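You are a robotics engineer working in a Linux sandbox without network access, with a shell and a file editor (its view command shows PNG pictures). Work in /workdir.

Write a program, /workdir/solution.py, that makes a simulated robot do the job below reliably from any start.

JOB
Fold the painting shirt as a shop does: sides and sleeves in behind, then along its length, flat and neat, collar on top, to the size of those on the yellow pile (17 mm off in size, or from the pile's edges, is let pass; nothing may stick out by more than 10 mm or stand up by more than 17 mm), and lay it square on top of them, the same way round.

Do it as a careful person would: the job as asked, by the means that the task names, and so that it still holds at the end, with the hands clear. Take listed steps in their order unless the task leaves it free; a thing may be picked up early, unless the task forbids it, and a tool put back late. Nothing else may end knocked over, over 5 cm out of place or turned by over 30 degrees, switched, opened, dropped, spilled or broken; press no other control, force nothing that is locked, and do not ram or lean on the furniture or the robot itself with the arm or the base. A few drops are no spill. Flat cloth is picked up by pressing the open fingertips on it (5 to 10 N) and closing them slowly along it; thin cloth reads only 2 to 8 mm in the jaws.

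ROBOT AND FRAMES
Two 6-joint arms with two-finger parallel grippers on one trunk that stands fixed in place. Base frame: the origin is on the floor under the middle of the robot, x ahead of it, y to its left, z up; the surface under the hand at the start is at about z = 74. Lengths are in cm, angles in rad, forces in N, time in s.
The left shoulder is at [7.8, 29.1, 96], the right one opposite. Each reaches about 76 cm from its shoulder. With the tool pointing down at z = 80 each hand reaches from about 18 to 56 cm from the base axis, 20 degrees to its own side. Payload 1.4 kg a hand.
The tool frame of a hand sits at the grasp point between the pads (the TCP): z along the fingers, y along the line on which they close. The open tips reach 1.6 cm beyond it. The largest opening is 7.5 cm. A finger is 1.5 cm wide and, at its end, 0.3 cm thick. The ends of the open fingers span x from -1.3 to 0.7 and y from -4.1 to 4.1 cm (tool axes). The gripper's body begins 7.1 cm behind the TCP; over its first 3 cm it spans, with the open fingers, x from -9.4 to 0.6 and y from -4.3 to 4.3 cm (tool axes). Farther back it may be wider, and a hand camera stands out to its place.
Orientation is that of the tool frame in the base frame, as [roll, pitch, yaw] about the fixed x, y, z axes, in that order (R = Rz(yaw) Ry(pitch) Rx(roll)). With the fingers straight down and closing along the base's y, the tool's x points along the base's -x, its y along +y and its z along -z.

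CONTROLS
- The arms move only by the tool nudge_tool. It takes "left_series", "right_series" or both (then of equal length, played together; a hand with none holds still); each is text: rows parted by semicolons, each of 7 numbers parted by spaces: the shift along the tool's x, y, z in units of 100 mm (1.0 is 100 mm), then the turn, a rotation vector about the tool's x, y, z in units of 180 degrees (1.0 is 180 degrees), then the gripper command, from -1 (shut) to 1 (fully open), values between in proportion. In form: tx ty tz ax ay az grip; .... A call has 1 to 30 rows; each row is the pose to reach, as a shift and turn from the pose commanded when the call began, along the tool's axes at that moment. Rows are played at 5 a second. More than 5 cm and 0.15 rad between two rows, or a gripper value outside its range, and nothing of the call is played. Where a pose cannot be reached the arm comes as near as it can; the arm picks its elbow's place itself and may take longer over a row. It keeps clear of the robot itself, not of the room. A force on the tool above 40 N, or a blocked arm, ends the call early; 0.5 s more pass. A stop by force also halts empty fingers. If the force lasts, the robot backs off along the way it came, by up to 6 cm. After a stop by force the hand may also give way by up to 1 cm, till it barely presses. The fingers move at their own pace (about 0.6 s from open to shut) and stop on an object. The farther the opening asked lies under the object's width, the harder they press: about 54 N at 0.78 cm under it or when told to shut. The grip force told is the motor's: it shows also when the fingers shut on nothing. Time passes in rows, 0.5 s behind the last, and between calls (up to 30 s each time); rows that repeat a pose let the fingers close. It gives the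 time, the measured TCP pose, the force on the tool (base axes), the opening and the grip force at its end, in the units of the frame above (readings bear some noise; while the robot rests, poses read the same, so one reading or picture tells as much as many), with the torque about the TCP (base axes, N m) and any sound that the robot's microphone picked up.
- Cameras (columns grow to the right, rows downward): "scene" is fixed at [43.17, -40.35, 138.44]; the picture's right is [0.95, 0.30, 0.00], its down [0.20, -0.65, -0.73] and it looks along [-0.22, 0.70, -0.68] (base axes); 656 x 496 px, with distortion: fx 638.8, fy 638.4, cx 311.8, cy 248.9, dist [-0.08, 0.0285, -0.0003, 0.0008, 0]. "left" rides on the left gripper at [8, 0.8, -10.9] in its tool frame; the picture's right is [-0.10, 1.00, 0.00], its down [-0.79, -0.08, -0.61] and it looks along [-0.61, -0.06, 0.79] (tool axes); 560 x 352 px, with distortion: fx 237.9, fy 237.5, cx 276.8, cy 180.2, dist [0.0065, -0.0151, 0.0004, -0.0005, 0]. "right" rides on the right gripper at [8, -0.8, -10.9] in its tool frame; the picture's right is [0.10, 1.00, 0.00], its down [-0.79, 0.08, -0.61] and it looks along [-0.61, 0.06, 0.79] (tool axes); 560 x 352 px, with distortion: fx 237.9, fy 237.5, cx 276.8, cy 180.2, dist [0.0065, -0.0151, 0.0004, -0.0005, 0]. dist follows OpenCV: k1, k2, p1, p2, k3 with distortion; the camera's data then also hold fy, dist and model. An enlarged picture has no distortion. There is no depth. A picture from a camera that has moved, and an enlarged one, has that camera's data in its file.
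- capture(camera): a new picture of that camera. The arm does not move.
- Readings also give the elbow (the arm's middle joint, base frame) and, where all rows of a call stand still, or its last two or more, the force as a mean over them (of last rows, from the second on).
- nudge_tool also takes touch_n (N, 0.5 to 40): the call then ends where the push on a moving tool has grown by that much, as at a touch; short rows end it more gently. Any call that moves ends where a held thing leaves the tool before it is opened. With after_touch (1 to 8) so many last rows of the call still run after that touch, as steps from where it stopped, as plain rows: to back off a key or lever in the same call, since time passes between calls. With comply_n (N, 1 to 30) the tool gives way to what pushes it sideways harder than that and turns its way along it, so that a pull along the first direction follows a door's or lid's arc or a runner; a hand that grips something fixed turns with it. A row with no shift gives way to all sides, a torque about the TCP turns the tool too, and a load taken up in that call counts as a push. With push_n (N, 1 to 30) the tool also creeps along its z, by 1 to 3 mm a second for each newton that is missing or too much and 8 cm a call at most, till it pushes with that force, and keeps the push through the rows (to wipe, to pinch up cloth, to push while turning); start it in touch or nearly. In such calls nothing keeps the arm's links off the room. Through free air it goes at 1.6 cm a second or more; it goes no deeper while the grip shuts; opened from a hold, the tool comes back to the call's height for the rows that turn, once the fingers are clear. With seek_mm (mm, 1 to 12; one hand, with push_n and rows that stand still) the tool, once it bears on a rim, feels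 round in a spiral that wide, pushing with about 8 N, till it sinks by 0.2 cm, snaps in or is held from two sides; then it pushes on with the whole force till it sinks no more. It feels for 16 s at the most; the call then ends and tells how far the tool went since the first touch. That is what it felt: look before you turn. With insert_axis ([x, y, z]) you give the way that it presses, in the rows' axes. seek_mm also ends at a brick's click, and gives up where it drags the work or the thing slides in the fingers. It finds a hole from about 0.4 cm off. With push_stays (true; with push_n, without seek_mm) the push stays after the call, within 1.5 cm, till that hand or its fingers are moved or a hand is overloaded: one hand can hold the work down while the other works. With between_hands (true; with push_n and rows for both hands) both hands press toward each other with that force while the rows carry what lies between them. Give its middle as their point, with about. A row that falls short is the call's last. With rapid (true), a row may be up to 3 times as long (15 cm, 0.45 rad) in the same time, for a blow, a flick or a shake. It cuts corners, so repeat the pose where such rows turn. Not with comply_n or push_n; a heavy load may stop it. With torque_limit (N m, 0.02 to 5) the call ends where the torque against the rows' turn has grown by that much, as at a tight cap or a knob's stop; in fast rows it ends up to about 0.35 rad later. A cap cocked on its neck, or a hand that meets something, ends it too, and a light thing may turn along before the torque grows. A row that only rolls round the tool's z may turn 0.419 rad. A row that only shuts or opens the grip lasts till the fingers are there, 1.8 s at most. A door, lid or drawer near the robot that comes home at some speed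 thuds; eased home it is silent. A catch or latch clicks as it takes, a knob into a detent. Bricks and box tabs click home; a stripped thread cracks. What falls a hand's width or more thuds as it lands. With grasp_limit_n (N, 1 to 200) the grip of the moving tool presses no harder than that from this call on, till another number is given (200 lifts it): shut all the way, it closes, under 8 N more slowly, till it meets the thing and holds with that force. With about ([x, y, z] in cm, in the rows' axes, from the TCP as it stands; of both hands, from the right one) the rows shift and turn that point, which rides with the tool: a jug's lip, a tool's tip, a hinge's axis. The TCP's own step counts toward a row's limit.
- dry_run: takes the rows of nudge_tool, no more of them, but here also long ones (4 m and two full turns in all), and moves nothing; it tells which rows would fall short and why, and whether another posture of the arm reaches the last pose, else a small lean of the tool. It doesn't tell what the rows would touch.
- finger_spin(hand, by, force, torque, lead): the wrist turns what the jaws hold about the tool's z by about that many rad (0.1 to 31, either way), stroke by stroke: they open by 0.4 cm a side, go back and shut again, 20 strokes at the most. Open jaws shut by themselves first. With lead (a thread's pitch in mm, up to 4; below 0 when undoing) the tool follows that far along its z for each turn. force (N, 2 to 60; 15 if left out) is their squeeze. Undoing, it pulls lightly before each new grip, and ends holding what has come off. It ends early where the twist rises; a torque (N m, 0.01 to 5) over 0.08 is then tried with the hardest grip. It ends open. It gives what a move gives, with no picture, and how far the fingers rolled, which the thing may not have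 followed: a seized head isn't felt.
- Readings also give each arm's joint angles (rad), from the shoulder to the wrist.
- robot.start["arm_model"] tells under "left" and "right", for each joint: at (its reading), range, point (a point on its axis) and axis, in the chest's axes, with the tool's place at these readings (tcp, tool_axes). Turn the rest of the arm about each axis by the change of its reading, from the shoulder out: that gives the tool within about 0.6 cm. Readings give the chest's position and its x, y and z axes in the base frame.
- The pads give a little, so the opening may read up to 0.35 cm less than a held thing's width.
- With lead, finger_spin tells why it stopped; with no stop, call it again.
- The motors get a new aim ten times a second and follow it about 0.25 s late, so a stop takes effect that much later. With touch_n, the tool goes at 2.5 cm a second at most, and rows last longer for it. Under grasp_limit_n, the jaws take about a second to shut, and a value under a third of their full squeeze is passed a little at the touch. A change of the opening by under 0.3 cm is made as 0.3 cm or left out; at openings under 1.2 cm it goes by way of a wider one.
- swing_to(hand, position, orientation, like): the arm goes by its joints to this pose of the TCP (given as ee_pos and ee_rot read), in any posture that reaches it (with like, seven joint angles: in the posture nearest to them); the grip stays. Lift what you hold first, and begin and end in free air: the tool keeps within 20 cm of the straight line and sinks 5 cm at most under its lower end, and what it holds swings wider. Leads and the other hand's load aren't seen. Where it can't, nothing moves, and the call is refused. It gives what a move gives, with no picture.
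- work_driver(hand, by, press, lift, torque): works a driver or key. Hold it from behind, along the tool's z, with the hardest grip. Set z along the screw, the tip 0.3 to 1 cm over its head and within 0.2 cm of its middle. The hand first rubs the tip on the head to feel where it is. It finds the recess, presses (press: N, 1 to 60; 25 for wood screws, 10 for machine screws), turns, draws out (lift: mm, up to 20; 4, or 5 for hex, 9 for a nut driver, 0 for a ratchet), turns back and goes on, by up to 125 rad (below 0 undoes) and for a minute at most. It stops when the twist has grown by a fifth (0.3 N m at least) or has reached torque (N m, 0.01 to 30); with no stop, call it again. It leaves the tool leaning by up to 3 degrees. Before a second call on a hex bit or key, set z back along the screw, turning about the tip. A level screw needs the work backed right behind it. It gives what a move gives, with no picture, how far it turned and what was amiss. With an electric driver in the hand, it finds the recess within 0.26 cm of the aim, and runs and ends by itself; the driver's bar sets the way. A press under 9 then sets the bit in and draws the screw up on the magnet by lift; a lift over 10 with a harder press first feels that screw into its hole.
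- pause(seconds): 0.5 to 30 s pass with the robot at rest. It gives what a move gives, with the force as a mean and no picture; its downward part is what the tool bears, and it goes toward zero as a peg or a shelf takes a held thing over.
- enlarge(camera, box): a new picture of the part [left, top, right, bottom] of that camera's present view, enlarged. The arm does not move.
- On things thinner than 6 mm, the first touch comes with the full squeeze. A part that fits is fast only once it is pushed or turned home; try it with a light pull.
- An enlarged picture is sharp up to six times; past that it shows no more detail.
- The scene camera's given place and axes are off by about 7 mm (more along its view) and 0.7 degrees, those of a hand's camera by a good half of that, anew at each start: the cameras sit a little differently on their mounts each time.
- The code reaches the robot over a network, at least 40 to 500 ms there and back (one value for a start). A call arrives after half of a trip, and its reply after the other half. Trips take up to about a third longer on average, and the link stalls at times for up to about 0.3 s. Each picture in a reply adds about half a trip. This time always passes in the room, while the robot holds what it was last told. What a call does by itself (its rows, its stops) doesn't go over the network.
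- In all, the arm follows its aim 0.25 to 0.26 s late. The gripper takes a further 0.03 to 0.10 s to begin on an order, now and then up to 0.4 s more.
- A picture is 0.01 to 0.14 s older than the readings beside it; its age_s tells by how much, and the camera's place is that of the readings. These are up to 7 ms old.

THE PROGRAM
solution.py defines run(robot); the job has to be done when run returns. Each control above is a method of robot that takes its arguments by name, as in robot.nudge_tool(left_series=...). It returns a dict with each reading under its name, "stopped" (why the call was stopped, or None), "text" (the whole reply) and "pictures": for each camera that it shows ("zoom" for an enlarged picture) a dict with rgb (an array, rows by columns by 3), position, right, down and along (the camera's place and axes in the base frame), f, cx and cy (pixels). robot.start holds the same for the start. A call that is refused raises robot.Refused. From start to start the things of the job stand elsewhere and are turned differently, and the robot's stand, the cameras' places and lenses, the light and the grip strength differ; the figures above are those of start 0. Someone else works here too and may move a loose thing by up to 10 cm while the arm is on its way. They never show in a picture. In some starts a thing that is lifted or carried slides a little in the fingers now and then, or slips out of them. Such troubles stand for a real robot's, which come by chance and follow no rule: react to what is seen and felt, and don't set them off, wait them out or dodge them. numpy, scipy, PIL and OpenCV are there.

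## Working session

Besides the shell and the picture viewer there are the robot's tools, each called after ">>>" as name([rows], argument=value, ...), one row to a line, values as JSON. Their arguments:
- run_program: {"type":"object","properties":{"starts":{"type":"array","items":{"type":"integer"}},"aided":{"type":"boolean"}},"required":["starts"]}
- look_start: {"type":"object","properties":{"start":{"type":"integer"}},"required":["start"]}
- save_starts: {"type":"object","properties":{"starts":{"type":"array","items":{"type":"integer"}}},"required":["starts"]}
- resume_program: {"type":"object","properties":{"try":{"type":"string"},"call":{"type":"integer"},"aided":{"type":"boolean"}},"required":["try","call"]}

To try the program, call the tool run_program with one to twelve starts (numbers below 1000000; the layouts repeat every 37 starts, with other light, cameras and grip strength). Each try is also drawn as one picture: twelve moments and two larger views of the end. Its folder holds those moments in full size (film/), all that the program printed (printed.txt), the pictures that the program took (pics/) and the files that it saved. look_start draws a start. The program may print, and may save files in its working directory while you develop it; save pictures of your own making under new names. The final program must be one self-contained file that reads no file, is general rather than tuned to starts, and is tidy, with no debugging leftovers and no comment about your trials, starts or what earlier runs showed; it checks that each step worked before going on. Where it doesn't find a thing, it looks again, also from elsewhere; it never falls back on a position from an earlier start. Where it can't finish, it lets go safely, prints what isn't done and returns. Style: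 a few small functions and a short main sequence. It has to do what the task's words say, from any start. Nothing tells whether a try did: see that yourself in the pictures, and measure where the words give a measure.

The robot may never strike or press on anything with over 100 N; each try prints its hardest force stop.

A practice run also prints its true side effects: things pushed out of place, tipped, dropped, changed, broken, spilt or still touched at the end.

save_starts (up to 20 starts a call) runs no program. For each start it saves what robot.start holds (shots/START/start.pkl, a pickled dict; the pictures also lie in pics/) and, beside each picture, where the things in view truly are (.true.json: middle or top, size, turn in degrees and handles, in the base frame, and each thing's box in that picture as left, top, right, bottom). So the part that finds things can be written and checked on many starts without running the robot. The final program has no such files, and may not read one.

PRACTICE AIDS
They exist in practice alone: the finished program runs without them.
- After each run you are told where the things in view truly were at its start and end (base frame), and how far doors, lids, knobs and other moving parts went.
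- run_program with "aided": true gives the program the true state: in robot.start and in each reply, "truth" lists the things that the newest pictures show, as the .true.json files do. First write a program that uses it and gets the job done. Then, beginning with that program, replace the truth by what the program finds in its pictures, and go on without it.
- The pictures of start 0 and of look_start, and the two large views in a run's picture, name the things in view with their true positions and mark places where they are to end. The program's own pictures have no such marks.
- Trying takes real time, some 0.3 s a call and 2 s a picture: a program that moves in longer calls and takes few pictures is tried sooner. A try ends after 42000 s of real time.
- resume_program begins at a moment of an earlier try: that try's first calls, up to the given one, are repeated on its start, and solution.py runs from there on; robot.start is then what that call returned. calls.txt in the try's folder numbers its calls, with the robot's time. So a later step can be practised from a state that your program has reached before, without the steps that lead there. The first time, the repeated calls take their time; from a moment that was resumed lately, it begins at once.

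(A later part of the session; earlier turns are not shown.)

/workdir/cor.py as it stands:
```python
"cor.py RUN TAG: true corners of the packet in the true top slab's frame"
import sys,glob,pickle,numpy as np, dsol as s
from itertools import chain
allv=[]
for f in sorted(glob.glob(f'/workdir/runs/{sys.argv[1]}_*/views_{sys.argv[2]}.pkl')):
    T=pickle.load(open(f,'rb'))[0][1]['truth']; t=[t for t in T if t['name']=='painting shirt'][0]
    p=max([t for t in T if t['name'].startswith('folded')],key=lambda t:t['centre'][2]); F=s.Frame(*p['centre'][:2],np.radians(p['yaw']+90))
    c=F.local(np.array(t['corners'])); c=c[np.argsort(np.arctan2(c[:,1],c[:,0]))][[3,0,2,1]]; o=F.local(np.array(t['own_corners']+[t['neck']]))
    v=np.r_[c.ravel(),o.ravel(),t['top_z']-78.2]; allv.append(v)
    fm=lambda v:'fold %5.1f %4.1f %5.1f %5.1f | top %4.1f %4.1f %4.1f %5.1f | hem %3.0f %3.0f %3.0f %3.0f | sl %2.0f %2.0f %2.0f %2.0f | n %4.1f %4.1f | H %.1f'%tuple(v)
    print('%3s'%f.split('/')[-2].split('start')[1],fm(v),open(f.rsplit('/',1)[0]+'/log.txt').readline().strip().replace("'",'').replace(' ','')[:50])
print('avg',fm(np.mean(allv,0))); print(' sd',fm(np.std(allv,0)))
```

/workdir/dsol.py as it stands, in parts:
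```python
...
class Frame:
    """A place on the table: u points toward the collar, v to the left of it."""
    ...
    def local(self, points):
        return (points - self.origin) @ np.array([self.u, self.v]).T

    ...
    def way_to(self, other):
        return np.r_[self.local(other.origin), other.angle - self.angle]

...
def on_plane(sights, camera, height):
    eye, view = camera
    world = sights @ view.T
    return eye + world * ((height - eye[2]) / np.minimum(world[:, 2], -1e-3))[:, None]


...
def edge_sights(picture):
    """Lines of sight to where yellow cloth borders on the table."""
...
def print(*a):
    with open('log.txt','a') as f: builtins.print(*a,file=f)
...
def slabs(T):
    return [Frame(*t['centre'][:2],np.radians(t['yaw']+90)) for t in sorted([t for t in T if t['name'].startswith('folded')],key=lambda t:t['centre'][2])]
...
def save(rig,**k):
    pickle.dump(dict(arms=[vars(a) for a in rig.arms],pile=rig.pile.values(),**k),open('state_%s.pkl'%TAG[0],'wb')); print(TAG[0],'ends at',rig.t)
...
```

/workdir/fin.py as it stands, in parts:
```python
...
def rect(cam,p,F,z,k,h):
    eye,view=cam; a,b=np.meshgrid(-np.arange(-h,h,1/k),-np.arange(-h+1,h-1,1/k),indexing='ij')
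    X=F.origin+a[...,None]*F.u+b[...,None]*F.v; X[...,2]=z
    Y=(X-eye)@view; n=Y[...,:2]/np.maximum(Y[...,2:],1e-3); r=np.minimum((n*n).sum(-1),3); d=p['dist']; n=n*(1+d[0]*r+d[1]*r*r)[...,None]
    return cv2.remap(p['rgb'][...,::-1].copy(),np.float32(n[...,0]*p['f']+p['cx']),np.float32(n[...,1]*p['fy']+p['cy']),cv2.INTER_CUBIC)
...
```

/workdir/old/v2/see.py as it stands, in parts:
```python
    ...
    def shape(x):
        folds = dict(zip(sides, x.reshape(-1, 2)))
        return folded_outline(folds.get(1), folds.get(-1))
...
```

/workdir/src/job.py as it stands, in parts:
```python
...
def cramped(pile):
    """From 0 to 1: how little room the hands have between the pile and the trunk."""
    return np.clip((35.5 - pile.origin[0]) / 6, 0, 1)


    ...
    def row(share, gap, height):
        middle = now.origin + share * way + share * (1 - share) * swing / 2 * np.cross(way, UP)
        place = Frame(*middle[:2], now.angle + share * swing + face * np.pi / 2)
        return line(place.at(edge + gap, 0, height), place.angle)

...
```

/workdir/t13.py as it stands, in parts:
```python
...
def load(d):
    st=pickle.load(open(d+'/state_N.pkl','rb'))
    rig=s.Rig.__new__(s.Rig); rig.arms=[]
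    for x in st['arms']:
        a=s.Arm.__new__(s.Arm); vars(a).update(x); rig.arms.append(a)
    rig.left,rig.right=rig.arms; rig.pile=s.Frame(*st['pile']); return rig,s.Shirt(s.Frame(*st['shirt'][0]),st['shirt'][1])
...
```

>>> run_program(starts=[443,444,446,447,448,449,450,452,453,454,468,470], aided=true)

```text
start 443: the program ran to its end; ended at 269 s after 173 calls; force stops 0; side effects: sh pile was pushed out of place; picture: runs/041_start443/film.png
truly, at the start (base frame, cm): painting shirt middle [50.1, 7.1, 74.2], its own corners (two of the hem, then the upper outer ends) [[28.7, 26.0, 74.2], [25.4, -7.2, 74.2], [59.0, -19.1, 74.3], [63.9, 31.1, 74.3]], the middle of its top edge [70.3, 5.2, 74.2], 100% lying open; folded painting shirt middle [44.0, -39.5, 77.1], turned -64.0 degrees; folded painting shirt middle [44.7, -39.0, 75.0], turned -67.0 degrees
truly, at the end (base frame, cm): painting shirt middle [38.3, -32.3, 79.5], its own corners (two of the hem, then the upper outer ends) [[47.4, -25.6, 78.6], [47.9, -31.7, 78.8], [38.6, -28.3, 79.4], [43.6, -37.9, 79.2]], the middle of its top edge [48.4, -28.9, 78.3], 25% lying open; folded painting shirt middle [39.9, -31.4, 77.1], turned -72.0 degrees; folded painting shirt middle [40.9, -30.7, 75.0], turned -73.0 degrees

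start 444: the program ran to its end; ended at 228 s after 172 calls; force stops 0; side effects: sh pile was pushed out of place; picture: runs/041_start444/film.png
truly, at the start (base frame, cm): painting shirt middle [44.9, 9.9, 74.2], its own corners (two of the hem, then the upper outer ends) [[18.2, 20.0, 74.2], [26.8, -12.2, 74.2], [62.5, -11.6, 74.3], [49.5, 37.2, 74.3]], the middle of its top edge [64.5, 15.1, 74.2], 100% lying open; folded painting shirt middle [33.3, -36.1, 77.1], turned -114.0 degrees; folded painting shirt middle [34.2, -35.6, 75.0], turned -116.0 degrees
truly, at the end (base frame, cm): painting shirt middle [35.4, -24.5, 79.4], its own corners (two of the hem, then the upper outer ends) [[45.9, -22.7, 78.5], [44.8, -26.0, 78.7], [39.1, -19.9, 79.5], [38.3, -30.3, 79.7]], the middle of its top edge [45.7, -27.4, 78.3], 25% lying open; folded painting shirt middle [37.0, -24.6, 77.1], turned -98.0 degrees; folded painting shirt middle [38.0, -24.9, 75.0], turned -98.0 degrees

start 446: the program ran to its end; ended at 239 s after 173 calls; force stops 0; side effects: sh pile was pushed out of place; picture: runs/041_start446/film.png
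truly, at the start (base frame, cm): painting shirt middle [46.4, -3.0, 74.2], its own corners (two of the hem, then the upper outer ends) [[21.4, 10.7, 74.2], [25.5, -22.4, 74.2], [60.9, -26.7, 74.3], [54.7, 23.4, 74.3]], the middle of its top edge [66.5, -0.6, 74.2], 100% lying open; folded painting shirt middle [32.7, -49.2, 77.1], turned -85.0 degrees; folded painting shirt middle [33.9, -48.5, 75.0], turned -87.0 degrees
truly, at the end (base frame, cm): painting shirt middle [29.8, -34.5, 79.2], its own corners (two of the hem, then the upper outer ends) [[37.9, -30.3, 78.7], [38.7, -36.6, 78.5], [36.1, -28.8, 79.8], [35.3, -34.7, 79.0]], the middle of its top edge [41.7, -35.3, 78.3], 30% lying open; folded painting shirt middle [31.2, -34.0, 77.1], turned -83.0 degrees; folded painting shirt middle [32.3, -33.1, 75.0], turned -82.0 degrees

start 447: the program ran to its end; ended at 262 s after 173 calls; force stops 0; side effects: sh pile was pushed out of place; picture: runs/041_start447/film.png
truly, at the start (base frame, cm): painting shirt middle [43.5, -10.2, 74.2], its own corners (two of the hem, then the upper outer ends) [[19.5, 5.2, 74.2], [21.3, -28.1, 74.2], [56.4, -34.7, 74.3], [53.6, 15.7, 74.3]], the middle of its top edge [63.8, -9.0, 74.2], 100% lying open; folded painting shirt middle [36.2, -46.3, 77.1], turned -106.0 degrees; folded painting shirt middle [37.2, -46.2, 75.0], turned -108.0 degrees
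truly, at the end (base frame, cm): painting shirt middle [36.0, -33.8, 79.3], its own corners (two of the hem, then the upper outer ends) [[45.3, -31.3, 78.4], [45.3, -34.0, 78.7], [38.1, -27.0, 79.6], [40.9, -38.2, 79.3]], the middle of its top edge [47.2, -32.4, 78.3], 26% lying open; folded painting shirt middle [38.0, -33.8, 77.1], turned -83.0 degrees; folded painting shirt middle [39.2, -32.9, 75.0], turned -83.0 degrees

start 448: the program ran to its end; ended at 240 s after 165 calls; force stops 0; side effects: sh pile was pushed out of place; picture: runs/041_start448/film.png
truly, at the start (base frame, cm): painting shirt middle [51.6, 15.1, 74.2], its own corners (two of the hem, then the upper outer ends) [[28.1, 31.3, 74.2], [28.8, -2.0, 74.2], [63.6, -9.9, 74.3], [62.6, 40.6, 74.3]], the middle of its top edge [71.9, 15.5, 74.2], 100% lying open; folded painting shirt middle [38.6, -28.6, 77.1], turned -60.0 degrees; folded painting shirt middle [39.2, -28.1, 75.0], turned -62.0 degrees
truly, at the end (base frame, cm): painting shirt middle [34.7, -23.1, 79.4], its own corners (two of the hem, then the upper outer ends) [[43.5, -16.9, 78.5], [44.9, -22.2, 78.4], [36.5, -16.7, 79.2], [39.7, -26.3, 79.5]], the middle of its top edge [45.1, -20.2, 78.7], 26% lying open; folded painting shirt middle [35.8, -22.9, 77.1], turned -73.0 degrees; folded painting shirt middle [36.9, -22.1, 75.0], turned -73.0 degrees

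start 449: the program ran to its end; ended at 300 s after 173 calls; force stops 0; side effects: sh pile was pushed out of place; picture: runs/041_start449/film.png
truly, at the start (base frame, cm): painting shirt middle [52.3, -6.6, 74.2], its own corners (two of the hem, then the upper outer ends) [[27.1, 6.8, 74.2], [31.6, -26.2, 74.2], [67.1, -30.1, 74.3], [60.3, 19.9, 74.3]], the middle of its top edge [72.4, -3.9, 74.2], 100% lying open; folded painting shirt middle [40.0, -48.8, 77.1], turned -114.0 degrees; folded painting shirt middle [40.9, -48.4, 75.0], turned -117.0 degrees
truly, at the end (base frame, cm): painting shirt middle [40.6, -30.2, 79.3], its own corners (two of the hem, then the upper outer ends) [[48.1, -26.0, 78.9], [51.8, -29.7, 78.5], [43.8, -23.8, 79.5], [43.8, -29.6, 79.5]], the middle of its top edge [51.6, -28.6, 78.8], 27% lying open; folded painting shirt middle [42.5, -30.3, 77.1], turned -72.0 degrees; folded painting shirt middle [43.3, -29.5, 75.0], turned -72.0 degrees

start 450: the program ran to its end; ended at 316 s after 172 calls; force stops 0; side effects: sh pile was pushed out of place; picture: runs/041_start450/film.png
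truly, at the start (base frame, cm): painting shirt middle [46.9, 5.5, 74.2], its own corners (two of the hem, then the upper outer ends) [[24.2, 22.7, 74.2], [23.3, -10.5, 74.2], [57.7, -20.0, 74.3], [59.0, 30.4, 74.3]], the middle of its top edge [67.2, 5.0, 74.2], 100% lying open; folded painting shirt middle [44.1, -38.4, 77.1], turned -95.0 degrees; folded painting shirt middle [45.1, -38.5, 75.0], turned -97.0 degrees
truly, at the end (base frame, cm): painting shirt middle [42.8, -30.5, 79.4], its own corners (two of the hem, then the upper outer ends) [[50.9, -26.9, 78.3], [49.5, -31.4, 78.3], [46.4, -23.4, 80.4], [46.9, -30.1, 79.4]], the middle of its top edge [53.9, -30.5, 78.3], 27% lying open; folded painting shirt middle [44.2, -29.2, 77.1], turned -77.0 degrees; folded painting shirt middle [45.3, -28.3, 75.0], turned -77.0 degrees

start 452: the program ran to its end; ended at 256 s after 176 calls; force stops 0; side effects: sh pile was pushed out of place; picture: runs/041_start452/film.png
truly, at the start (base frame, cm): painting shirt middle [47.2, 1.3, 74.2], its own corners (two of the hem, then the upper outer ends) [[19.1, 6.1, 74.2], [33.6, -23.8, 74.2], [68.5, -16.4, 74.3], [46.5, 29.0, 74.3]], the middle of its top edge [65.4, 10.1, 74.2], 100% lying open; folded painting shirt middle [34.0, -45.3, 77.1], turned -120.0 degrees; folded painting shirt middle [34.8, -45.0, 75.0], turned -123.0 degrees
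truly, at the end (base frame, cm): painting shirt middle [36.5, -30.9, 79.4], its own corners (two of the hem, then the upper outer ends) [[45.5, -27.3, 78.7], [45.3, -30.5, 78.6], [39.3, -25.3, 79.6], [42.8, -30.1, 79.6]], the middle of its top edge [47.6, -31.4, 78.3], 26% lying open; folded painting shirt middle [38.2, -30.6, 77.1], turned -84.0 degrees; folded painting shirt middle [39.4, -29.9, 75.0], turned -84.0 degrees

start 453: the program ran to its end; ended at 316 s after 185 calls; force stops 0; side effects: sh pile was pushed out of place; picture: runs/041_start453/film.png
truly, at the start (base frame, cm): painting shirt middle [44.8, 6.5, 74.2], its own corners (two of the hem, then the upper outer ends) [[23.1, 25.0, 74.2], [20.4, -8.2, 74.2], [54.2, -19.5, 74.3], [58.3, 30.8, 74.3]], the middle of its top edge [65.0, 4.9, 74.2], 100% lying open; folded painting shirt middle [33.3, -33.7, 77.1], turned -81.0 degrees; folded painting shirt middle [34.4, -32.6, 75.0], turned -84.0 degrees
truly, at the end (base frame, cm): painting shirt middle [31.4, -27.4, 79.3], its own corners (two of the hem, then the upper outer ends) [[40.7, -22.8, 78.5], [41.0, -32.9, 78.5], [34.6, -22.5, 79.5], [35.5, -29.5, 79.1]], the middle of its top edge [43.2, -27.8, 78.3], 28% lying open; folded painting shirt middle [32.7, -27.6, 77.1], turned -87.0 degrees; folded painting shirt middle [33.9, -27.0, 75.0], turned -87.0 degrees

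start 454: the program ran to its end; ended at 255 s after 164 calls; force stops 0; side effects: sh pile was pushed out of place; picture: runs/041_start454/film.png
truly, at the start (base frame, cm): painting shirt middle [43.8, 2.5, 74.2], its own corners (two of the hem, then the upper outer ends) [[22.2, 21.2, 74.2], [19.3, -12.0, 74.2], [53.0, -23.6, 74.3], [57.4, 26.7, 74.3]], the middle of its top edge [64.0, 0.8, 74.2], 100% lying open; folded painting shirt middle [37.6, -37.9, 77.1], turned -73.0 degrees; folded painting shirt middle [38.6, -36.8, 75.0], turned -76.0 degrees
truly, at the end (base frame, cm): painting shirt middle [34.5, -32.7, 79.4], its own corners (two of the hem, then the upper outer ends) [[43.9, -29.8, 78.3], [43.5, -33.2, 78.6], [37.2, -27.7, 79.6], [40.8, -37.4, 79.8]], the middle of its top edge [45.1, -31.6, 78.3], 26% lying open; folded painting shirt middle [36.3, -32.3, 77.1], turned -87.0 degrees; folded painting shirt middle [37.5, -31.6, 75.0], turned -87.0 degrees

start 468: the program ran to its end; ended at 277 s after 170 calls; force stops 0; side effects: none; picture: runs/041_start468/film.png
truly, at the start (base frame, cm): painting shirt middle [47.0, 6.8, 74.2], its own corners (two of the hem, then the upper outer ends) [[20.0, 16.0, 74.2], [29.7, -15.9, 74.2], [65.3, -14.0, 74.3], [50.6, 34.3, 74.3]], the middle of its top edge [66.4, 12.7, 74.2], 100% lying open; folded painting shirt middle [29.8, -37.6, 77.1], turned -81.0 degrees; folded painting shirt middle [30.9, -36.4, 75.0], turned -83.0 degrees
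truly, at the end (base frame, cm): painting shirt middle [28.2, -34.4, 79.2], its own corners (two of the hem, then the upper outer ends) [[35.8, -29.3, 78.5], [36.6, -35.7, 78.6], [33.6, -29.1, 79.6], [34.0, -35.9, 79.1]], the middle of its top edge [40.2, -35.1, 78.3], 29% lying open; folded painting shirt middle [29.3, -34.1, 77.1], turned -82.0 degrees; folded painting shirt middle [30.4, -33.2, 75.0], turned -83.0 degrees

start 470: the program ran to its end; ended at 257 s after 169 calls; force stops 0; side effects: sh pile was pushed out of place; picture: runs/041_start470/film.png
truly, at the start (base frame, cm): painting shirt middle [43.3, 2.0, 74.2], its own corners (two of the hem, then the upper outer ends) [[21.4, 20.2, 74.2], [19.1, -13.0, 74.2], [53.0, -24.0, 74.3], [56.5, 26.3, 74.3]], the middle of its top edge [63.5, 0.5, 74.2], 100% lying open; folded painting shirt middle [31.2, -41.9, 77.1], turned -75.0 degrees; folded painting shirt middle [32.2, -40.7, 75.0], turned -78.0 degrees
truly, at the end (base frame, cm): painting shirt middle [29.0, -35.8, 79.2], its own corners (two of the hem, then the upper outer ends) [[38.5, -32.2, 78.9], [38.5, -38.4, 78.6], [34.2, -30.0, 79.9], [33.2, -36.9, 78.8]], the middle of its top edge [40.2, -36.9, 78.3], 28% lying open; folded painting shirt middle [30.1, -36.1, 77.1], turned -87.0 degrees; folded painting shirt middle [31.3, -35.5, 75.0], turned -87.0 degrees
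```

```bash
cd /workdir; cat > sq.sh <<'E'
export OMP_NUM_THREADS=1
for t in C S E; do python fin.py $1 $t 6 8; cp pics/C.png pics/q$t.png; done
python - <<'P'
import cv2,numpy as np
I=[cv2.imread('/workdir/pics/q%s.png'%t) for t in 'CSE']; h=I[0].shape[0]//2
cv2.imwrite('/workdir/pics/ALL.png',np.vstack([i[:h] for i in I]+[i[h:] for i in I]))
P
python cor.py $1 E; for d in runs/$1_*; do echo -n "${d##*start} "; grep -h -E "^squeeze|^Drawing|^Not|measures" $d/log.txt | sed 's/np.float64//g; s/The pile with the shirt on it//' | cut -c1-110| tr '\n' ' '; echo; done
E
bash sq.sh 041
```

```text
443 fold -11.5  6.7 -10.7  -8.6 | top  8.3  7.8  9.1  -8.1 | hem   9   3   8  -3 | sl -0  3  2 -7 | n  8.9 -0.2 | H 3.2 {sq:9.0,sl:0.3}
444 fold -11.6  7.3 -10.5  -8.2 | top  8.4  8.0  8.5  -9.1 | hem   9   3   8  -0 | sl  1  5  2 -5 | n  9.0 -1.6 | H 3.3 {sq:8.2,sl:0.3}
446 fold -11.2  8.4 -11.9  -8.8 | top  8.4 10.2  9.1 -10.5 | hem   7   3   7  -3 | sl  5  5  4 -1 | n 10.3 -2.6 | H 2.6 {sq:8.6,sl:0.05}
447 fold -11.8  8.2 -11.6  -8.0 | top  8.0  9.2  9.5  -7.7 | hem   8   2   7  -1 | sl  1  7  2 -5 | n  9.3  0.3 | H 2.9 {sq:9.0,sl:0.3}
448 fold -11.2  6.7 -10.7  -8.2 | top  9.2  8.4  9.1  -8.1 | hem   9   3   9  -2 | sl  2  6  3 -4 | n  9.7 -0.1 | H 3.0 {sq:8.2,sl:0.3}
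449 fold -11.6  8.6 -11.5  -7.6 | top  7.2 10.4  8.5  -9.0 | hem   7   2   9  -2 | sl  3  6  1  0 | n  9.2 -1.2 | H 3.1 {sq:8.2,sl:0.3}
450 fold -10.0  8.2 -11.5  -8.5 | top  8.8  7.5 10.3  -8.8 | hem   7   1   5  -3 | sl  3  5  2 -1 | n  9.2 -3.4 | H 3.4 {sq:8.6,sl:0.05}
452 fold -11.0  8.0 -11.8  -8.3 | top  8.8  8.2  9.2  -9.5 | hem   8   3   7  -1 | sl  2  5  5  0 | n  9.3 -1.8 | H 3.4 {sq:9.0,sl:0.3}
453 fold -10.4  8.2 -11.3  -7.8 | top  9.4  9.2 11.5  -6.3 | hem   8   4   8  -6 | sl  2  5  3 -2 | n 10.5 -0.7 | H 3.1 {sq:8.6,sl:0.05}
454 fold -11.3  7.3 -11.8  -8.3 | top  7.1  9.9  9.3  -7.8 | hem   8   2   7  -1 | sl  1  5  4 -5 | n  8.8  0.2 | H 3.1 {sq:8.2,sl:0.3}
468 fold -11.2  8.0 -11.6  -8.4 | top  9.3  9.4 10.2  -9.6 | hem   7   4   7  -3 | sl  5  4  4 -2 | n 10.7 -2.5 | H 3.2 {sq:8.6,sl:0.05}
470 fold -10.2  8.6 -11.2  -7.8 | top  8.3 10.4  9.6  -8.4 | hem   9   3   8  -3 | sl  4  6  3 -1 | n 10.0 -1.3 | H 3.0 {sq:9.0,sl:0.3}
avg fold -11.1  7.8 -11.3  -8.2 | top  8.4  9.1  9.5  -8.6 | hem   8   3   7  -2 | sl  3  5  3 -3 | n  9.6 -1.3 | H 3.1
 sd fold   0.6  0.7   0.5   0.3 | top  0.7  1.0  0.8   1.0 | hem   1   1   1   1 | sl  2  1  1  2 | n  0.6  1.1 | H 0.2
443 squeeze [([6.1, 9.2], (78.6), (-0.2)), ([6.1, -9.3], (78.9), (0.2))]  measures 21.9 by 18.5 cm. 
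444 squeeze [([5.8, 9.0], (78.3), (-0.1)), ([6.0, -8.7], (78.5), (-0.0))]  measures 21.7 by 17.6 cm. 
446 squeeze [([6.3, 9.0], (79.1), (0.4)), ([6.0, -9.0], (78.5), (-0.1))]  measures 23.5 by 20.6 cm. Not done: folding the shirt onto the pile; the shirt reaches too far over the pile's edges. 
447 squeeze [([6.0, 9.3], (78.9), (0.5)), ([5.9, -9.1], (78.6), (0.0))]  measures 22.8 by 18.3 cm. 
448 squeeze [([6.0, 8.7], (78.5), (-0.1)), ([6.1, -8.5], (78.7), (-0.0))]  measures 22.2 by 18.0 cm. 
449 squeeze [([6.1, 8.5], (78.8), (-0.0)), ([5.8, -8.2], (78.9), (0.2))]  measures 22.1 by 19.6 cm. 
450 squeeze [([6.2, 8.6], (78.9), (0.0)), ([6.1, -8.8], (78.7), (-0.1))]  measures 22.5 by 19.2 cm. 
452 squeeze [([6.0, 9.4], (78.6), (0.1)), ([6.0, -9.3], (78.6), (0.0))]  measures 22.3 by 18.3 cm. 
453 squeeze [([5.9, 9.0], (78.5), (0.3)), ([6.2, -8.9], (78.7), (0.0))]  measures 22.9 by 18.8 cm. 
454 squeeze [([6.0, 8.4], (78.7), (-0.1)), ([6.0, -8.5], (78.8), (0.2))]  measures 21.9 by 18.8 cm. 
468 squeeze [([6.2, 8.7], (78.8), (-0.0)), ([6.0, -8.7], (78.7), (-0.1))]  measures 23.5 by 19.6 cm. 
470 squeeze [([6.1, 9.6], (78.5), (0.2)), ([6.0, -9.2], (78.7), (0.1))]  measures 22.5 by 20.2 cm. 
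```

View /workdir/pics/ALL.png

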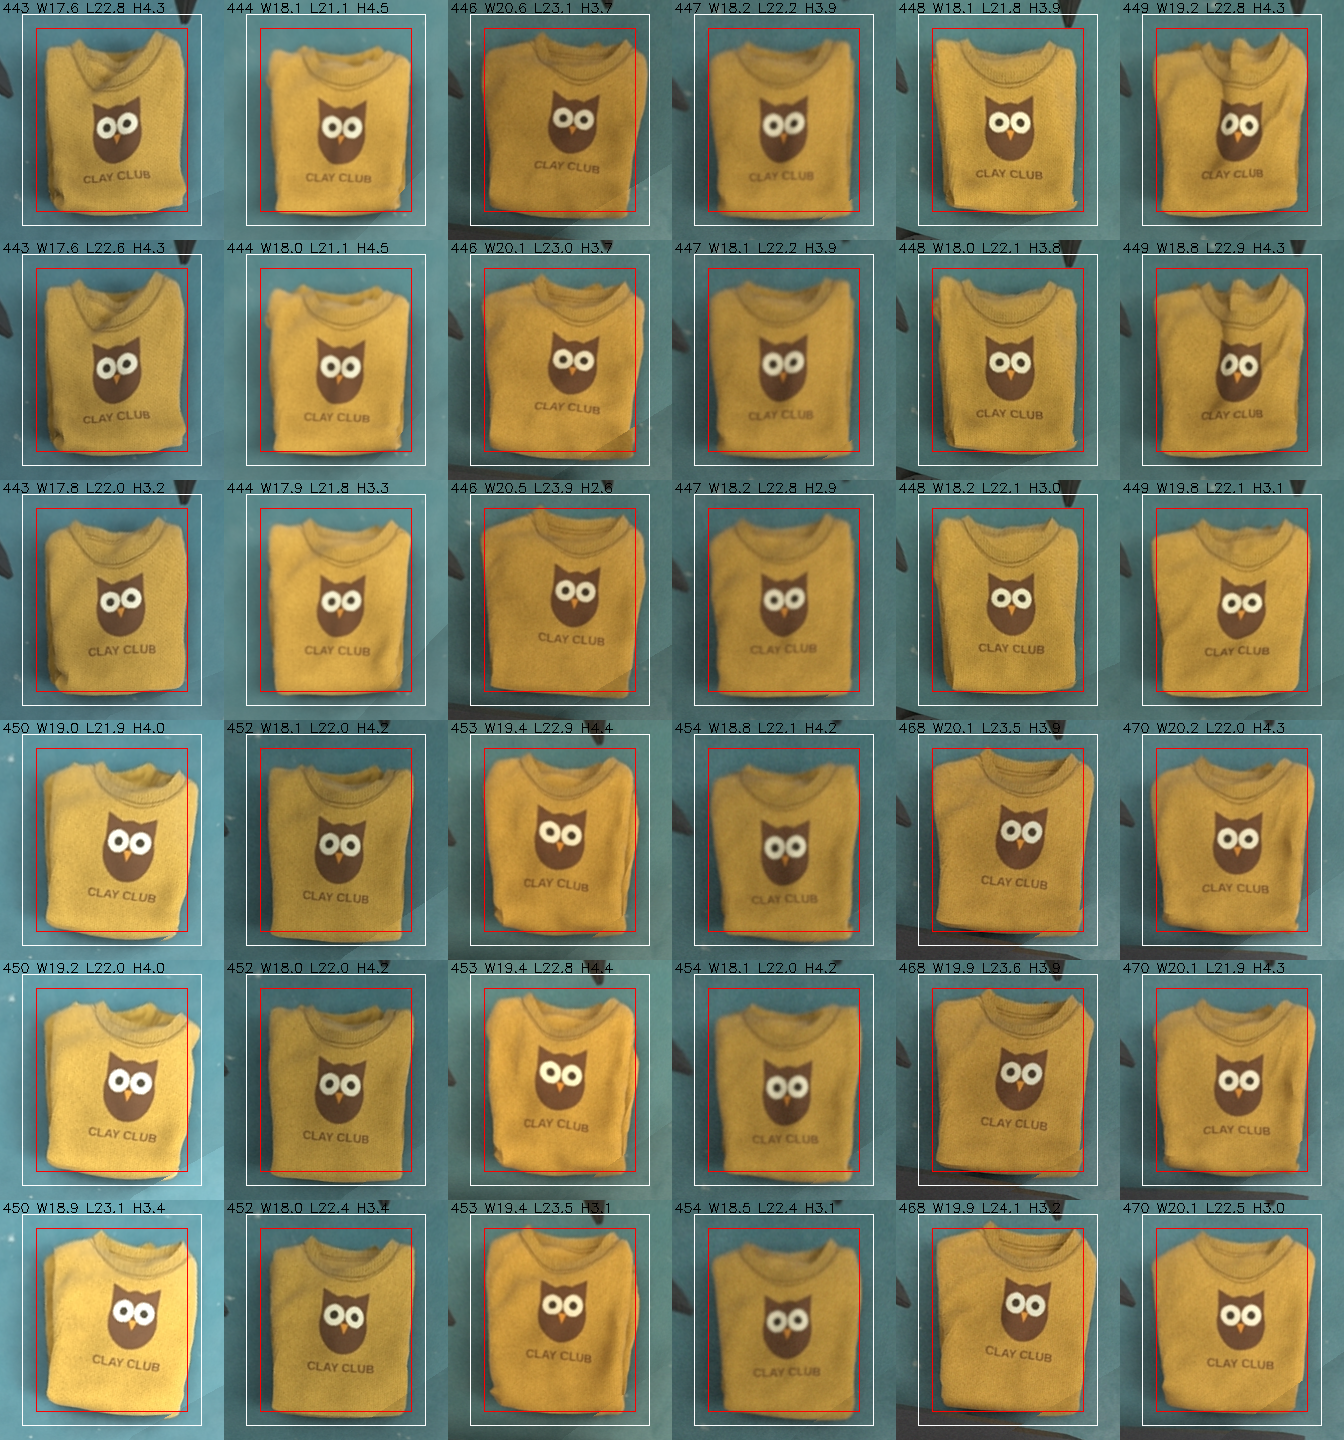

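```bash
cd /workdir; python - <<'P'
import pickle,cv2,numpy as np,glob
I=[]
for n in (446,450,452):
    V=pickle.load(open(f'runs/041_start{n}/views_L.pkl','rb')); I.append(V[0][1]['rgb'][...,::-1])
J=[cv2.resize(cv2.imread(f'runs/041_start{n}/s_sq_scene.png'),(560,423)) for n in (446,450,452)]
cv2.imwrite('pics/T.png',np.vstack([np.hstack([cv2.resize(i,(560,352)) for i in I]),np.hstack(J)]))
P
```

```text
(no output)
```

View /workdir/pics/T.png

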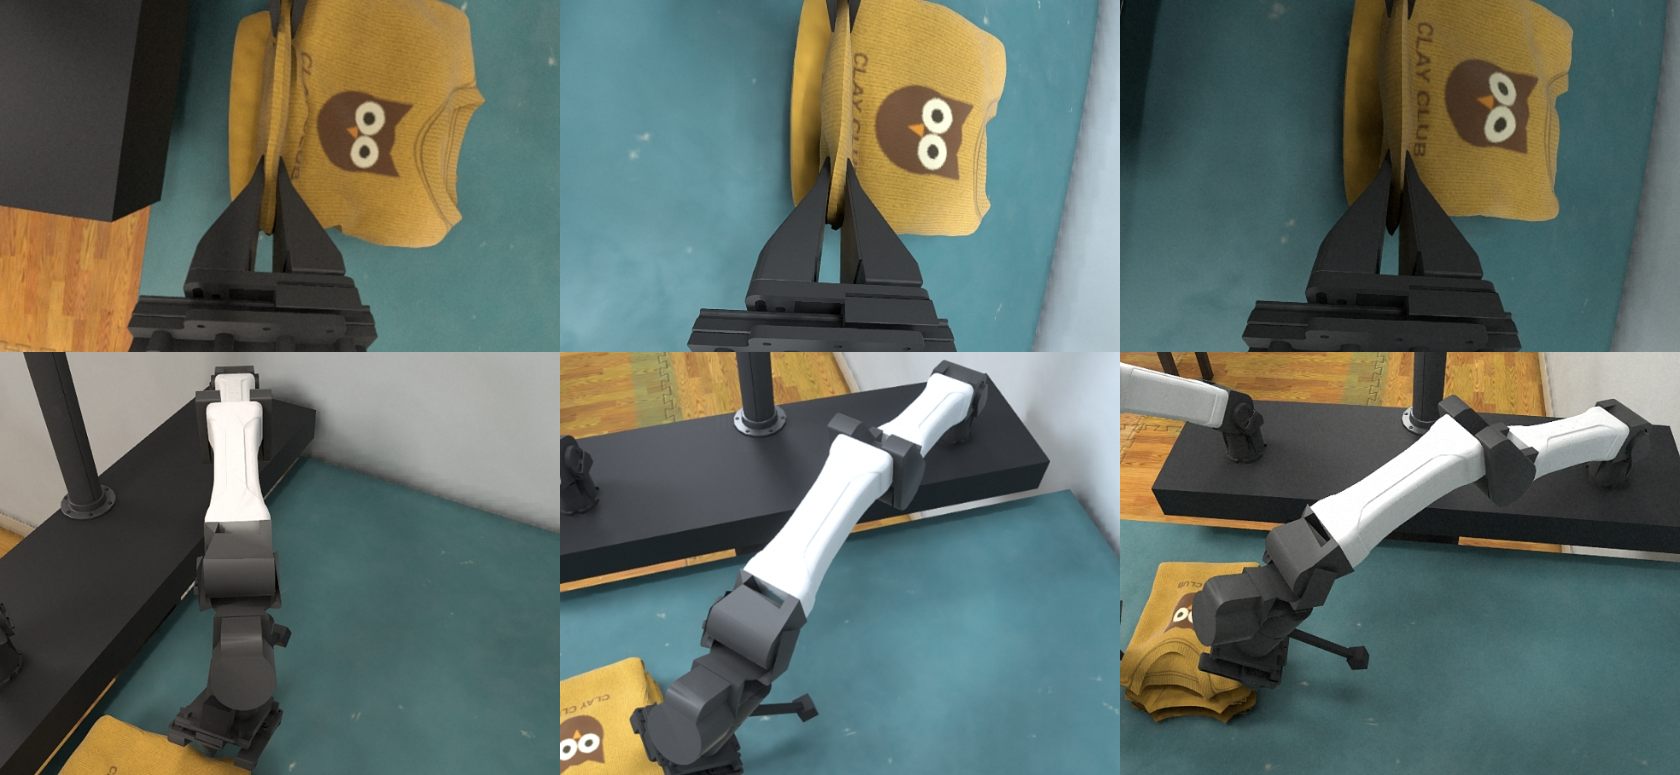

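```bash
cd /workdir; cat > hv.py <<'P'
import pickle,cv2,numpy as np,glob,sys,os,dsol as s
R=[]
for r in sys.argv[1:]:
  for d in sorted(glob.glob(f'runs/{r}_*')):
    try:
        L=pickle.load(open(d+'/views_L.pkl','rb')); E=pickle.load(open(d+'/views_E.pkl','rb')); F=s.Frame(*pickle.load(open(d+'/state_N.pkl','rb'))['pile'])
    except Exception as e: continue
    def pts(V,z): return F.local(np.concatenate([s.on_plane(s.edge_sights(p),c,z) for c,p in V]))
    e=pts(E,79.6); e=e[(abs(e)<s.PILE_HALF+4).all(1)]; lo,hi=np.percentile(e,(.5,99.5),axis=0)
    es=e[e[:,0]>2]; slo,shi=np.percentile(es,(.5,99.5),axis=0)
    l=pts(L,79.6); l=l[(abs(l)<s.PILE_HALF+4).all(1)&(l[:,0]>2)]
    if len(l)<30: continue
    a,b=np.percentile(l,(.5,99.5),axis=0); cut=l[l[:,1]>7][:,0].min() if (l[:,1]>7).any() else 99
    R.append([int(r),int(d.split('start')[1]),s.cramped(F),b[1],a[1],b[0],cut,shi[1],slo[1],hi[0],lo[0],hi[1]-lo[1],hi[0]-lo[0]])
R=np.array(R); np.set_printoptions(precision=1,suppress=True,linewidth=200); print(R[-24:]); np.save('hv.npy',R)
np.set_printoptions(precision=2)
for n,x,y in (('left',R[:,3],R[:,7]),('right',R[:,4],R[:,8]),('top',R[:,5],R[:,9]),('W',R[:,3]-R[:,4],R[:,11]),('L',R[:,5],R[:,12])):
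    A=np.c_[x-x.mean(),R[:,2],x*0+1]; c=np.linalg.lstsq(A,y,rcond=None)[0]; print(n,len(x),'xmean %.2f'%x.mean(),c,'sd %.2f -> %.2f'%(y.std(),(y-A@c).std()))
P
OMP_NUM_THREADS=1 python hv.py 031 032 033 035 036 040 041
```

```text
[[ 40.  443.    0.    9.4  -9.5   9.5   4.7  10.2  -9.9  10.3 -11.8  20.1  22.1]
 [ 40.  445.    0.   10.1  -9.3  10.2   8.3   9.3  -9.2  10.6 -11.8  18.4  22.3]
 [ 40.  448.    0.1  10.4  -9.2  11.9   3.1  10.8  -9.2  11.3 -11.6  19.9  22.9]
 [ 40.  451.    0.5   7.5 -10.1  10.5   2.    8.4 -10.   11.4 -11.3  18.4  22.6]
 [ 40.  453.    0.7   9.6  -9.9  10.    5.4  10.4 -10.1  11.4 -11.4  20.5  22.8]
 [ 40.  455.    0.    8.   -9.9   9.3   2.1   9.1  -9.9  10.7 -12.1  18.8  22.8]
 [ 40.  460.    1.    9.5  -9.1  10.6   6.7   9.2  -9.3  11.6 -11.2  18.5  22.8]
 [ 40.  462.    0.    8.5  -9.5  10.    2.1   9.8  -9.1   9.6 -12.3  18.9  21.9]
 [ 40.  464.    0.    8.4  -9.2   9.7   2.    8.9  -9.4  11.2 -11.9  18.3  23.2]
 [ 40.  468.    1.    8.   -9.4  10.    6.4   9.1  -9.6  11.6 -12.3  18.7  23.8]
 [ 40.  470.    0.9   9.2 -11.1  10.5   2.1   8.9 -10.9  11.1 -11.8  19.7  22.9]
 [ 40.  474.    0.7   8.8  -9.7  10.9   7.1   9.3  -9.6  11.1 -11.7  18.9  22.8]
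 [ 41.  443.    0.   10.1  -8.4  11.8   6.    9.3  -9.2  10.  -11.9  18.6  21.9]
 [ 41.  444.    0.    8.9  -9.2   8.9   2.    8.4  -9.3   9.7 -11.9  17.6  21.7]
 [ 41.  446.    0.9   9.  -10.8  10.4   6.9  10.1 -10.5  11.4 -12.2  20.6  23.6]
 [ 41.  447.    0.    9.   -8.8  10.9   5.6   9.7  -8.6  10.3 -12.4  18.3  22.7]
 [ 41.  448.    0.1  10.7  -9.1  11.5   2.1   9.3  -8.8  10.4 -11.8  18.   22.2]
 [ 41.  449.    0.    9.7  -9.4  11.2   4.8  10.   -9.6   9.7 -12.5  19.6  22.2]
 [ 41.  450.    0.    8.2 -10.4   8.6   2.1   9.2 -10.4  10.6 -12.4  19.6  23. ]
 [ 41.  452.    0.    9.1  -9.5   9.3   4.3   8.9  -9.7  10.2 -12.2  18.6  22.4]
 [ 41.  453.    0.7   8.6  -9.7   9.6   7.7   9.3  -9.8  11.3 -12.1  19.   23.4]
 [ 41.  454.    0.    9.   -9.4  10.9   5.2   9.3  -9.5   9.6 -12.5  18.8  22.1]
 [ 41.  468.    1.    8.2 -10.5  10.    8.    9.4 -10.9  11.9 -11.9  20.3  23.8]
 [ 41.  470.    0.9   9.2 -10.1   9.9   7.2  10.4 -10.2  10.9 -11.7  20.5  22.6]]
left 82 xmean 9.24 [ 0.14 -0.51  9.86] sd 0.77 -> 0.73
right 82 xmean -9.66 [ 0.84 -0.08 -9.65] sd 0.67 -> 0.30
top 82 xmean 9.98 [ 0.01  1.08 10.5 ] sd 0.60 -> 0.48
W 82 xmean 18.91 [ 0.5  -0.13 19.44] sd 1.13 -> 1.01
L 82 xmean 9.98 [-0.02  0.72 22.64] sd 0.60 -> 0.55
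```

```bash
cd /workdir; python - <<'P'
import pickle
E=pickle.load(open('runs/041_start468/views_E.pkl','rb'))
for t in E[0][1]['truth']: print(t)
P
cat cor.py | head -20; cat reg2.py
```

```text
{'name': 'painting shirt', 'centre': [28.2, -34.4, 79.2], 'corners': [[17.1, -27.7, 79.6], [19.0, -44.0, 78.7], [40.7, -42.2, 77.9], [37.2, -23.5, 78.7]], 'top_z': 81.4, 'own_corners': [[35.8, -29.3, 78.5], [36.6, -35.7, 78.6], [33.6, -29.1, 79.6], [34.0, -35.9, 79.1]], 'lies_open': 0.29, 'neck': [40.2, -35.1, 78.3]}
{'name': 'folded painting shirt', 'centre': [29.3, -34.1, 77.1], 'size': [18.9, 22.9, 2.1], 'yaw': -82.0, 'tilt': 0, 'foot_top_z': [76.1, 78.2]}
{'name': 'folded painting shirt', 'centre': [30.4, -33.2, 75.0], 'size': [18.9, 22.9, 2.1], 'yaw': -83.0, 'tilt': 0, 'foot_top_z': [73.8, 76.2]}
"cor.py RUN TAG: true corners of the packet in the true top slab's frame"
import sys,glob,pickle,numpy as np, dsol as s
from itertools import chain
allv=[]
for f in sorted(glob.glob(f'/workdir/runs/{sys.argv[1]}_*/views_{sys.argv[2]}.pkl')):
    T=pickle.load(open(f,'rb'))[0][1]['truth']; t=[t for t in T if t['name']=='painting shirt'][0]
    p=max([t for t in T if t['name'].startswith('folded')],key=lambda t:t['centre'][2]); F=s.Frame(*p['centre'][:2],np.radians(p['yaw']+90))
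    c=F.local(np.array(t['corners'])); c=c[np.argsort(np.arctan2(c[:,1],c[:,0]))][[3,0,2,1]]; o=F.local(np.array(t['own_corners']+[t['neck']]))
    v=np.r_[c.ravel(),o.ravel(),t['top_z']-78.2]; allv.append(v)
    fm=lambda v:'fold %5.1f %4.1f %5.1f %5.1f | top %4.1f %4.1f %4.1f %5.1f | hem %3.0f %3.0f %3.0f %3.0f | sl %2.0f %2.0f %2.0f %2.0f | n %4.1f %4.1f | H %.1f'%tuple(v)
    print('%3s'%f.split('/')[-2].split('start')[1],fm(v),open(f.rsplit('/',1)[0]+'/log.txt').readline().strip().replace("'",'').replace(' ','')[:50])
print('avg',fm(np.mean(allv,0))); print(' sd',fm(np.std(allv,0)))
import sys,glob,pickle,cv2,numpy as np,re
import dsol as s
from fin import rect
from scipy import ndimage as ndi
k,h=9,15; D=[]
for run in sys.argv[1:]:
  for d in sorted(glob.glob(f'/workdir/runs/{run}_*')):
    try: V=pickle.load(open(d+'/views_E.pkl','rb')); st=pickle.load(open(d+'/state_N.pkl','rb'))
    except Exception: continue
    F=s.Frame(*st['pile']); log=open(d+'/log.txt').read(); sol=open(d+'/solution.py').read()
    B=eval(re.search(r'^BASE=(.*)$',sol,re.M)[1]); B.update(eval(log.split('\n')[0]) or {}); folds=st['shirt'][1]; first=list(folds)[0]; f,g=folds.values()
    R=[rect(c,p,F,79.3,k,h) for c,p in V]; im=R[0].copy(); hole=ndi.binary_dilation(im.sum(2)==0,iterations=4); im[hole]=R[-1][hole]
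    m=s.colours(dict(rgb=im[...,::-1]))[0]; m=ndi.binary_fill_holes(m); l=ndi.label(m)[0]; m=ndi.binary_erosion(l==l[int(h*k),int(h*k)])
    T=[t for t in V[0][1]['truth'] if t['name']=='painting shirt'][0]; G=(s.slabs(V[0][1]['truth']) or [F])[-1]; c=G.local(np.array(T['corners'])); top=c[c[:,0]>0,1]*first; bot=c[c[:,0]<0,1]*first
    if 'asym' in B: l1,l2,t=.16+B['asym'],.16-B['asym'],.5
    elif 'hang' in B: l1=l2=B['hang'][1]; t=B['hang'][0]
    elif 'leans' in log: l1,l2=np.abs(eval(re.search(r'leans (.*)',log)[1]))[::first]; t=.5
    else: l1=l2=0; t=.7
    e=lambda x:x[0]+(x[1]-x[0])*.76
    D.append(dict(n=d[-12:],cg=B.get('cg',4)-3.85,t=t-.5,l1=l1,l2=l2,sh=f[1]+g[1]-15.6,hem=f[0]+g[0]-16.7,e1=e(f)-8.2,e2=e(g)-7.7,cr=s.cramped(F),right=first<0,px=F.origin[0]-39,new=run>='036',
      W=m.any(0).sum()/k,L=m.any(1).sum()/k,H=T['top_z']-78.2,s1=top.max()-bot.mean(),s2=bot.mean()-top.min(),neck=G.local(np.array(T['neck']))[0],fold=c[c[:,0]<0,0].mean(),foldb=bot.mean()*first,neckb=G.local(np.array(T['neck']))[1]))
pickle.dump(D,open('D.pkl','wb'))
def fit(y,xs):
    A=np.array([[1]+[d[x] for x in xs] for d in D],float); Y=np.array([d[y] for d in D]); b=np.linalg.lstsq(A,Y,rcond=None)[0]; sd=(Y-A@b).std(ddof=A.shape[1]); se=np.sqrt(np.diag(np.linalg.inv(A.T@A)))*sd
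    print(y,' '.join('%s %.2f±%.2f'%t for t in zip(['1']+xs,b,se)),'sd %.2f'%sd)
for y in ('W','s1','s2','H'): fit(y,'cg t l1 l2 sh hem cr'.split()); fit(y,'cg t l1 l2 e1 e2 cr'.split())
for y in ('L','neck','fold','foldb','neckb'): fit(y,'new cr px right'.split())
print({x:np.std([d[x] for d in D]).round(2) for x in ('sh','e1','e2')},len(D))
```

```bash
cd /workdir; cat > cen.py <<'P'
import pickle,numpy as np,glob,sys,dsol as s
R=[]
for r in sys.argv[1:]:
  for d in sorted(glob.glob(f'runs/{r}_*')):
    try: E=pickle.load(open(d+'/views_E.pkl','rb')); st=pickle.load(open(d+'/state_N.pkl','rb')); F=s.Frame(*st['pile'])
    except Exception as e: continue
    T=E[0][1]['truth']; t=[t for t in T if t['name']=='painting shirt'][0]; G=s.slabs(T)[-1]; G0=s.slabs(T)[0]
    c=G.local(np.array(t['corners'])); n=G.local(np.array(t['neck'])); m=G.local(np.array(t['centre']))
    e=F.local(np.concatenate([s.on_plane(s.edge_sights(p),cc,79.6) for cc,p in E])); e=e[(abs(e)<s.PILE_HALF+4).all(1)]; lo,hi=np.percentile(e,(.5,99.5),axis=0)
    R.append([s.cramped(F),(F.origin[0]-40)/10*(F.origin[0]>35.5),list(st['shirt'][1])[0]<0,c[:,0].min(),c[:,0].max(),c[:,1].min(),c[:,1].max(),*n,*m,*lo,*hi,*G.way_to(F),*G.way_to(G0)])
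R=np.array(R,float); A=np.c_[R[:,0]*0+1,R[:,:3]]; np.set_printoptions(precision=2,suppress=True)
print(len(R),'const cramped x/10 rightfirst')
for i,k in enumerate('foldmin topcorner rightc leftc neck neckv midu midv lo_u lo_v hi_u hi_v erru errv erra lowu lowv lowa'.split()):
    b=np.linalg.lstsq(A,R[:,3+i],rcond=None)[0]; print(k,b,'sd %.2f'%(R[:,3+i]-A@b).std())
P
OMP_NUM_THREADS=1 python cen.py 036 040 041
```

```text
35 const cramped x/10 rightfirst
foldmin [-11.54   0.29  -0.08   0.61] sd 0.38
topcorner [9.47 0.88 0.27 0.39] sd 0.64
rightc [-8.57 -0.82 -0.15 -0.04] sd 0.68
leftc [ 8.87  0.53 -0.36 -0.53] sd 0.89
neck [9.29 1.37 0.18 0.34] sd 0.50
neckv [-0.64 -1.16 -0.63  0.45] sd 0.87
midu [-1.65  0.61  0.1   0.34] sd 0.24
midv [-0.04 -0.13  0.1  -0.14] sd 0.37
lo_u [-12.12   0.36  -0.1    0.33] sd 0.27
lo_v [-9.31 -0.96 -0.19  0.14] sd 0.47
hi_u [10.17  1.45  0.16  0.76] sd 0.36
hi_v [ 9.29  0.23  0.07 -0.1 ] sd 0.54
erru [-0.41 -0.29  0.67 -0.22] sd 0.53
errv [-0.01 -0.11 -0.12 -0.01] sd 0.32
erra [ 0.02 -0.   -0.01 -0.  ] sd 0.01
lowu [ 1.23 -0.04 -0.02 -0.07] sd 0.10
lowv [ 0.54  0.05  0.2  -0.25] sd 0.18
lowa [-0.   -0.01 -0.01 -0.02] sd 0.01
```

```bash
cd /workdir; grep -h "^pile" runs/041_start44[3467]/log.txt | cut -c1-90; cat > pb.py <<'P'
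import pickle,cv2,numpy as np,dsol as s
from fin import rect
I=[]
for n in (446,452,470):
    V=pickle.load(open(f'runs/041_start{n}/views_P.pkl','rb')); c,p=V[0]; S=s.slabs(p['truth']); k,h=14,15; row=[]
    for G,z in ((S[-1],77.3),(S[0],75.2)):
        im=rect(c,p,G,z,k,h); cv2.rectangle(im,(int((h-1-9.45)*k),int((h-11.45)*k)),(int((h-1+9.45)*k),int((h+11.45)*k)),(0,0,255)); row.append(im)
    I.append(np.vstack(row))
cv2.imwrite('pics/T.png',np.hstack(I))
P
OMP_NUM_THREADS=1 python pb.py
```

```text
pile P (43.2 -39.7 27) miss 0.16 err (-0.8 0.1 1) lower (0.8 0.1 -3)
pile P (43.3 -39.8 27) miss 0.14 err (-0.7 0.0 1) lower (0.8 0.1 -3)
pile N (43.3 -39.8 27) miss 0.15 err (-0.7 0.0 1) lower (0.8 0.1 -3)
pile N (39.3 -31.5 19) miss 0.15 err (-0.5 0.1 1) lower (1.3 0.3 -1)
pile P (32.9 -36.2 -22) miss 0.13 err (-0.4 -0.3 2) lower (0.6 0.8 -2)
pile P (32.8 -36.0 -23) miss 0.10 err (-0.5 -0.1 1) lower (0.6 0.8 -2)
pile N (32.9 -36.1 -23) miss 0.10 err (-0.3 -0.1 1) lower (0.6 0.8 -2)
pile N (36.7 -24.5 -6) miss 0.12 err (-0.3 0.1 2) lower (1.0 -0.3 0)
pile P (31.6 -49.3 5) miss 0.16 err (-1.1 -0.0 0) lower (1.3 0.6 -2)
pile P (31.4 -49.4 6) miss 0.14 err (-1.4 -0.1 1) lower (1.3 0.6 -2)
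pile N (31.5 -49.4 6) miss 0.12 err (-1.2 -0.1 1) lower (1.3 0.6 -2)
pile N (29.9 -34.2 7) miss 0.13 err (-1.3 -0.0 0) lower (1.2 0.8 1)
pile P (36.4 -45.8 -15) miss 0.13 err (0.1 0.5 1) lower (0.9 0.4 -2)
pile P (36.2 -45.9 -15) miss 0.12 err (-0.1 0.3 1) lower (0.9 0.4 -2)
pile N (36.4 -45.9 -15) miss 0.12 err (0.1 0.4 1) lower (0.9 0.4 -2)
pile N (38.0 -33.5 8) miss 0.13 err (0.1 0.3 1) lower (1.3 0.7 0)
```

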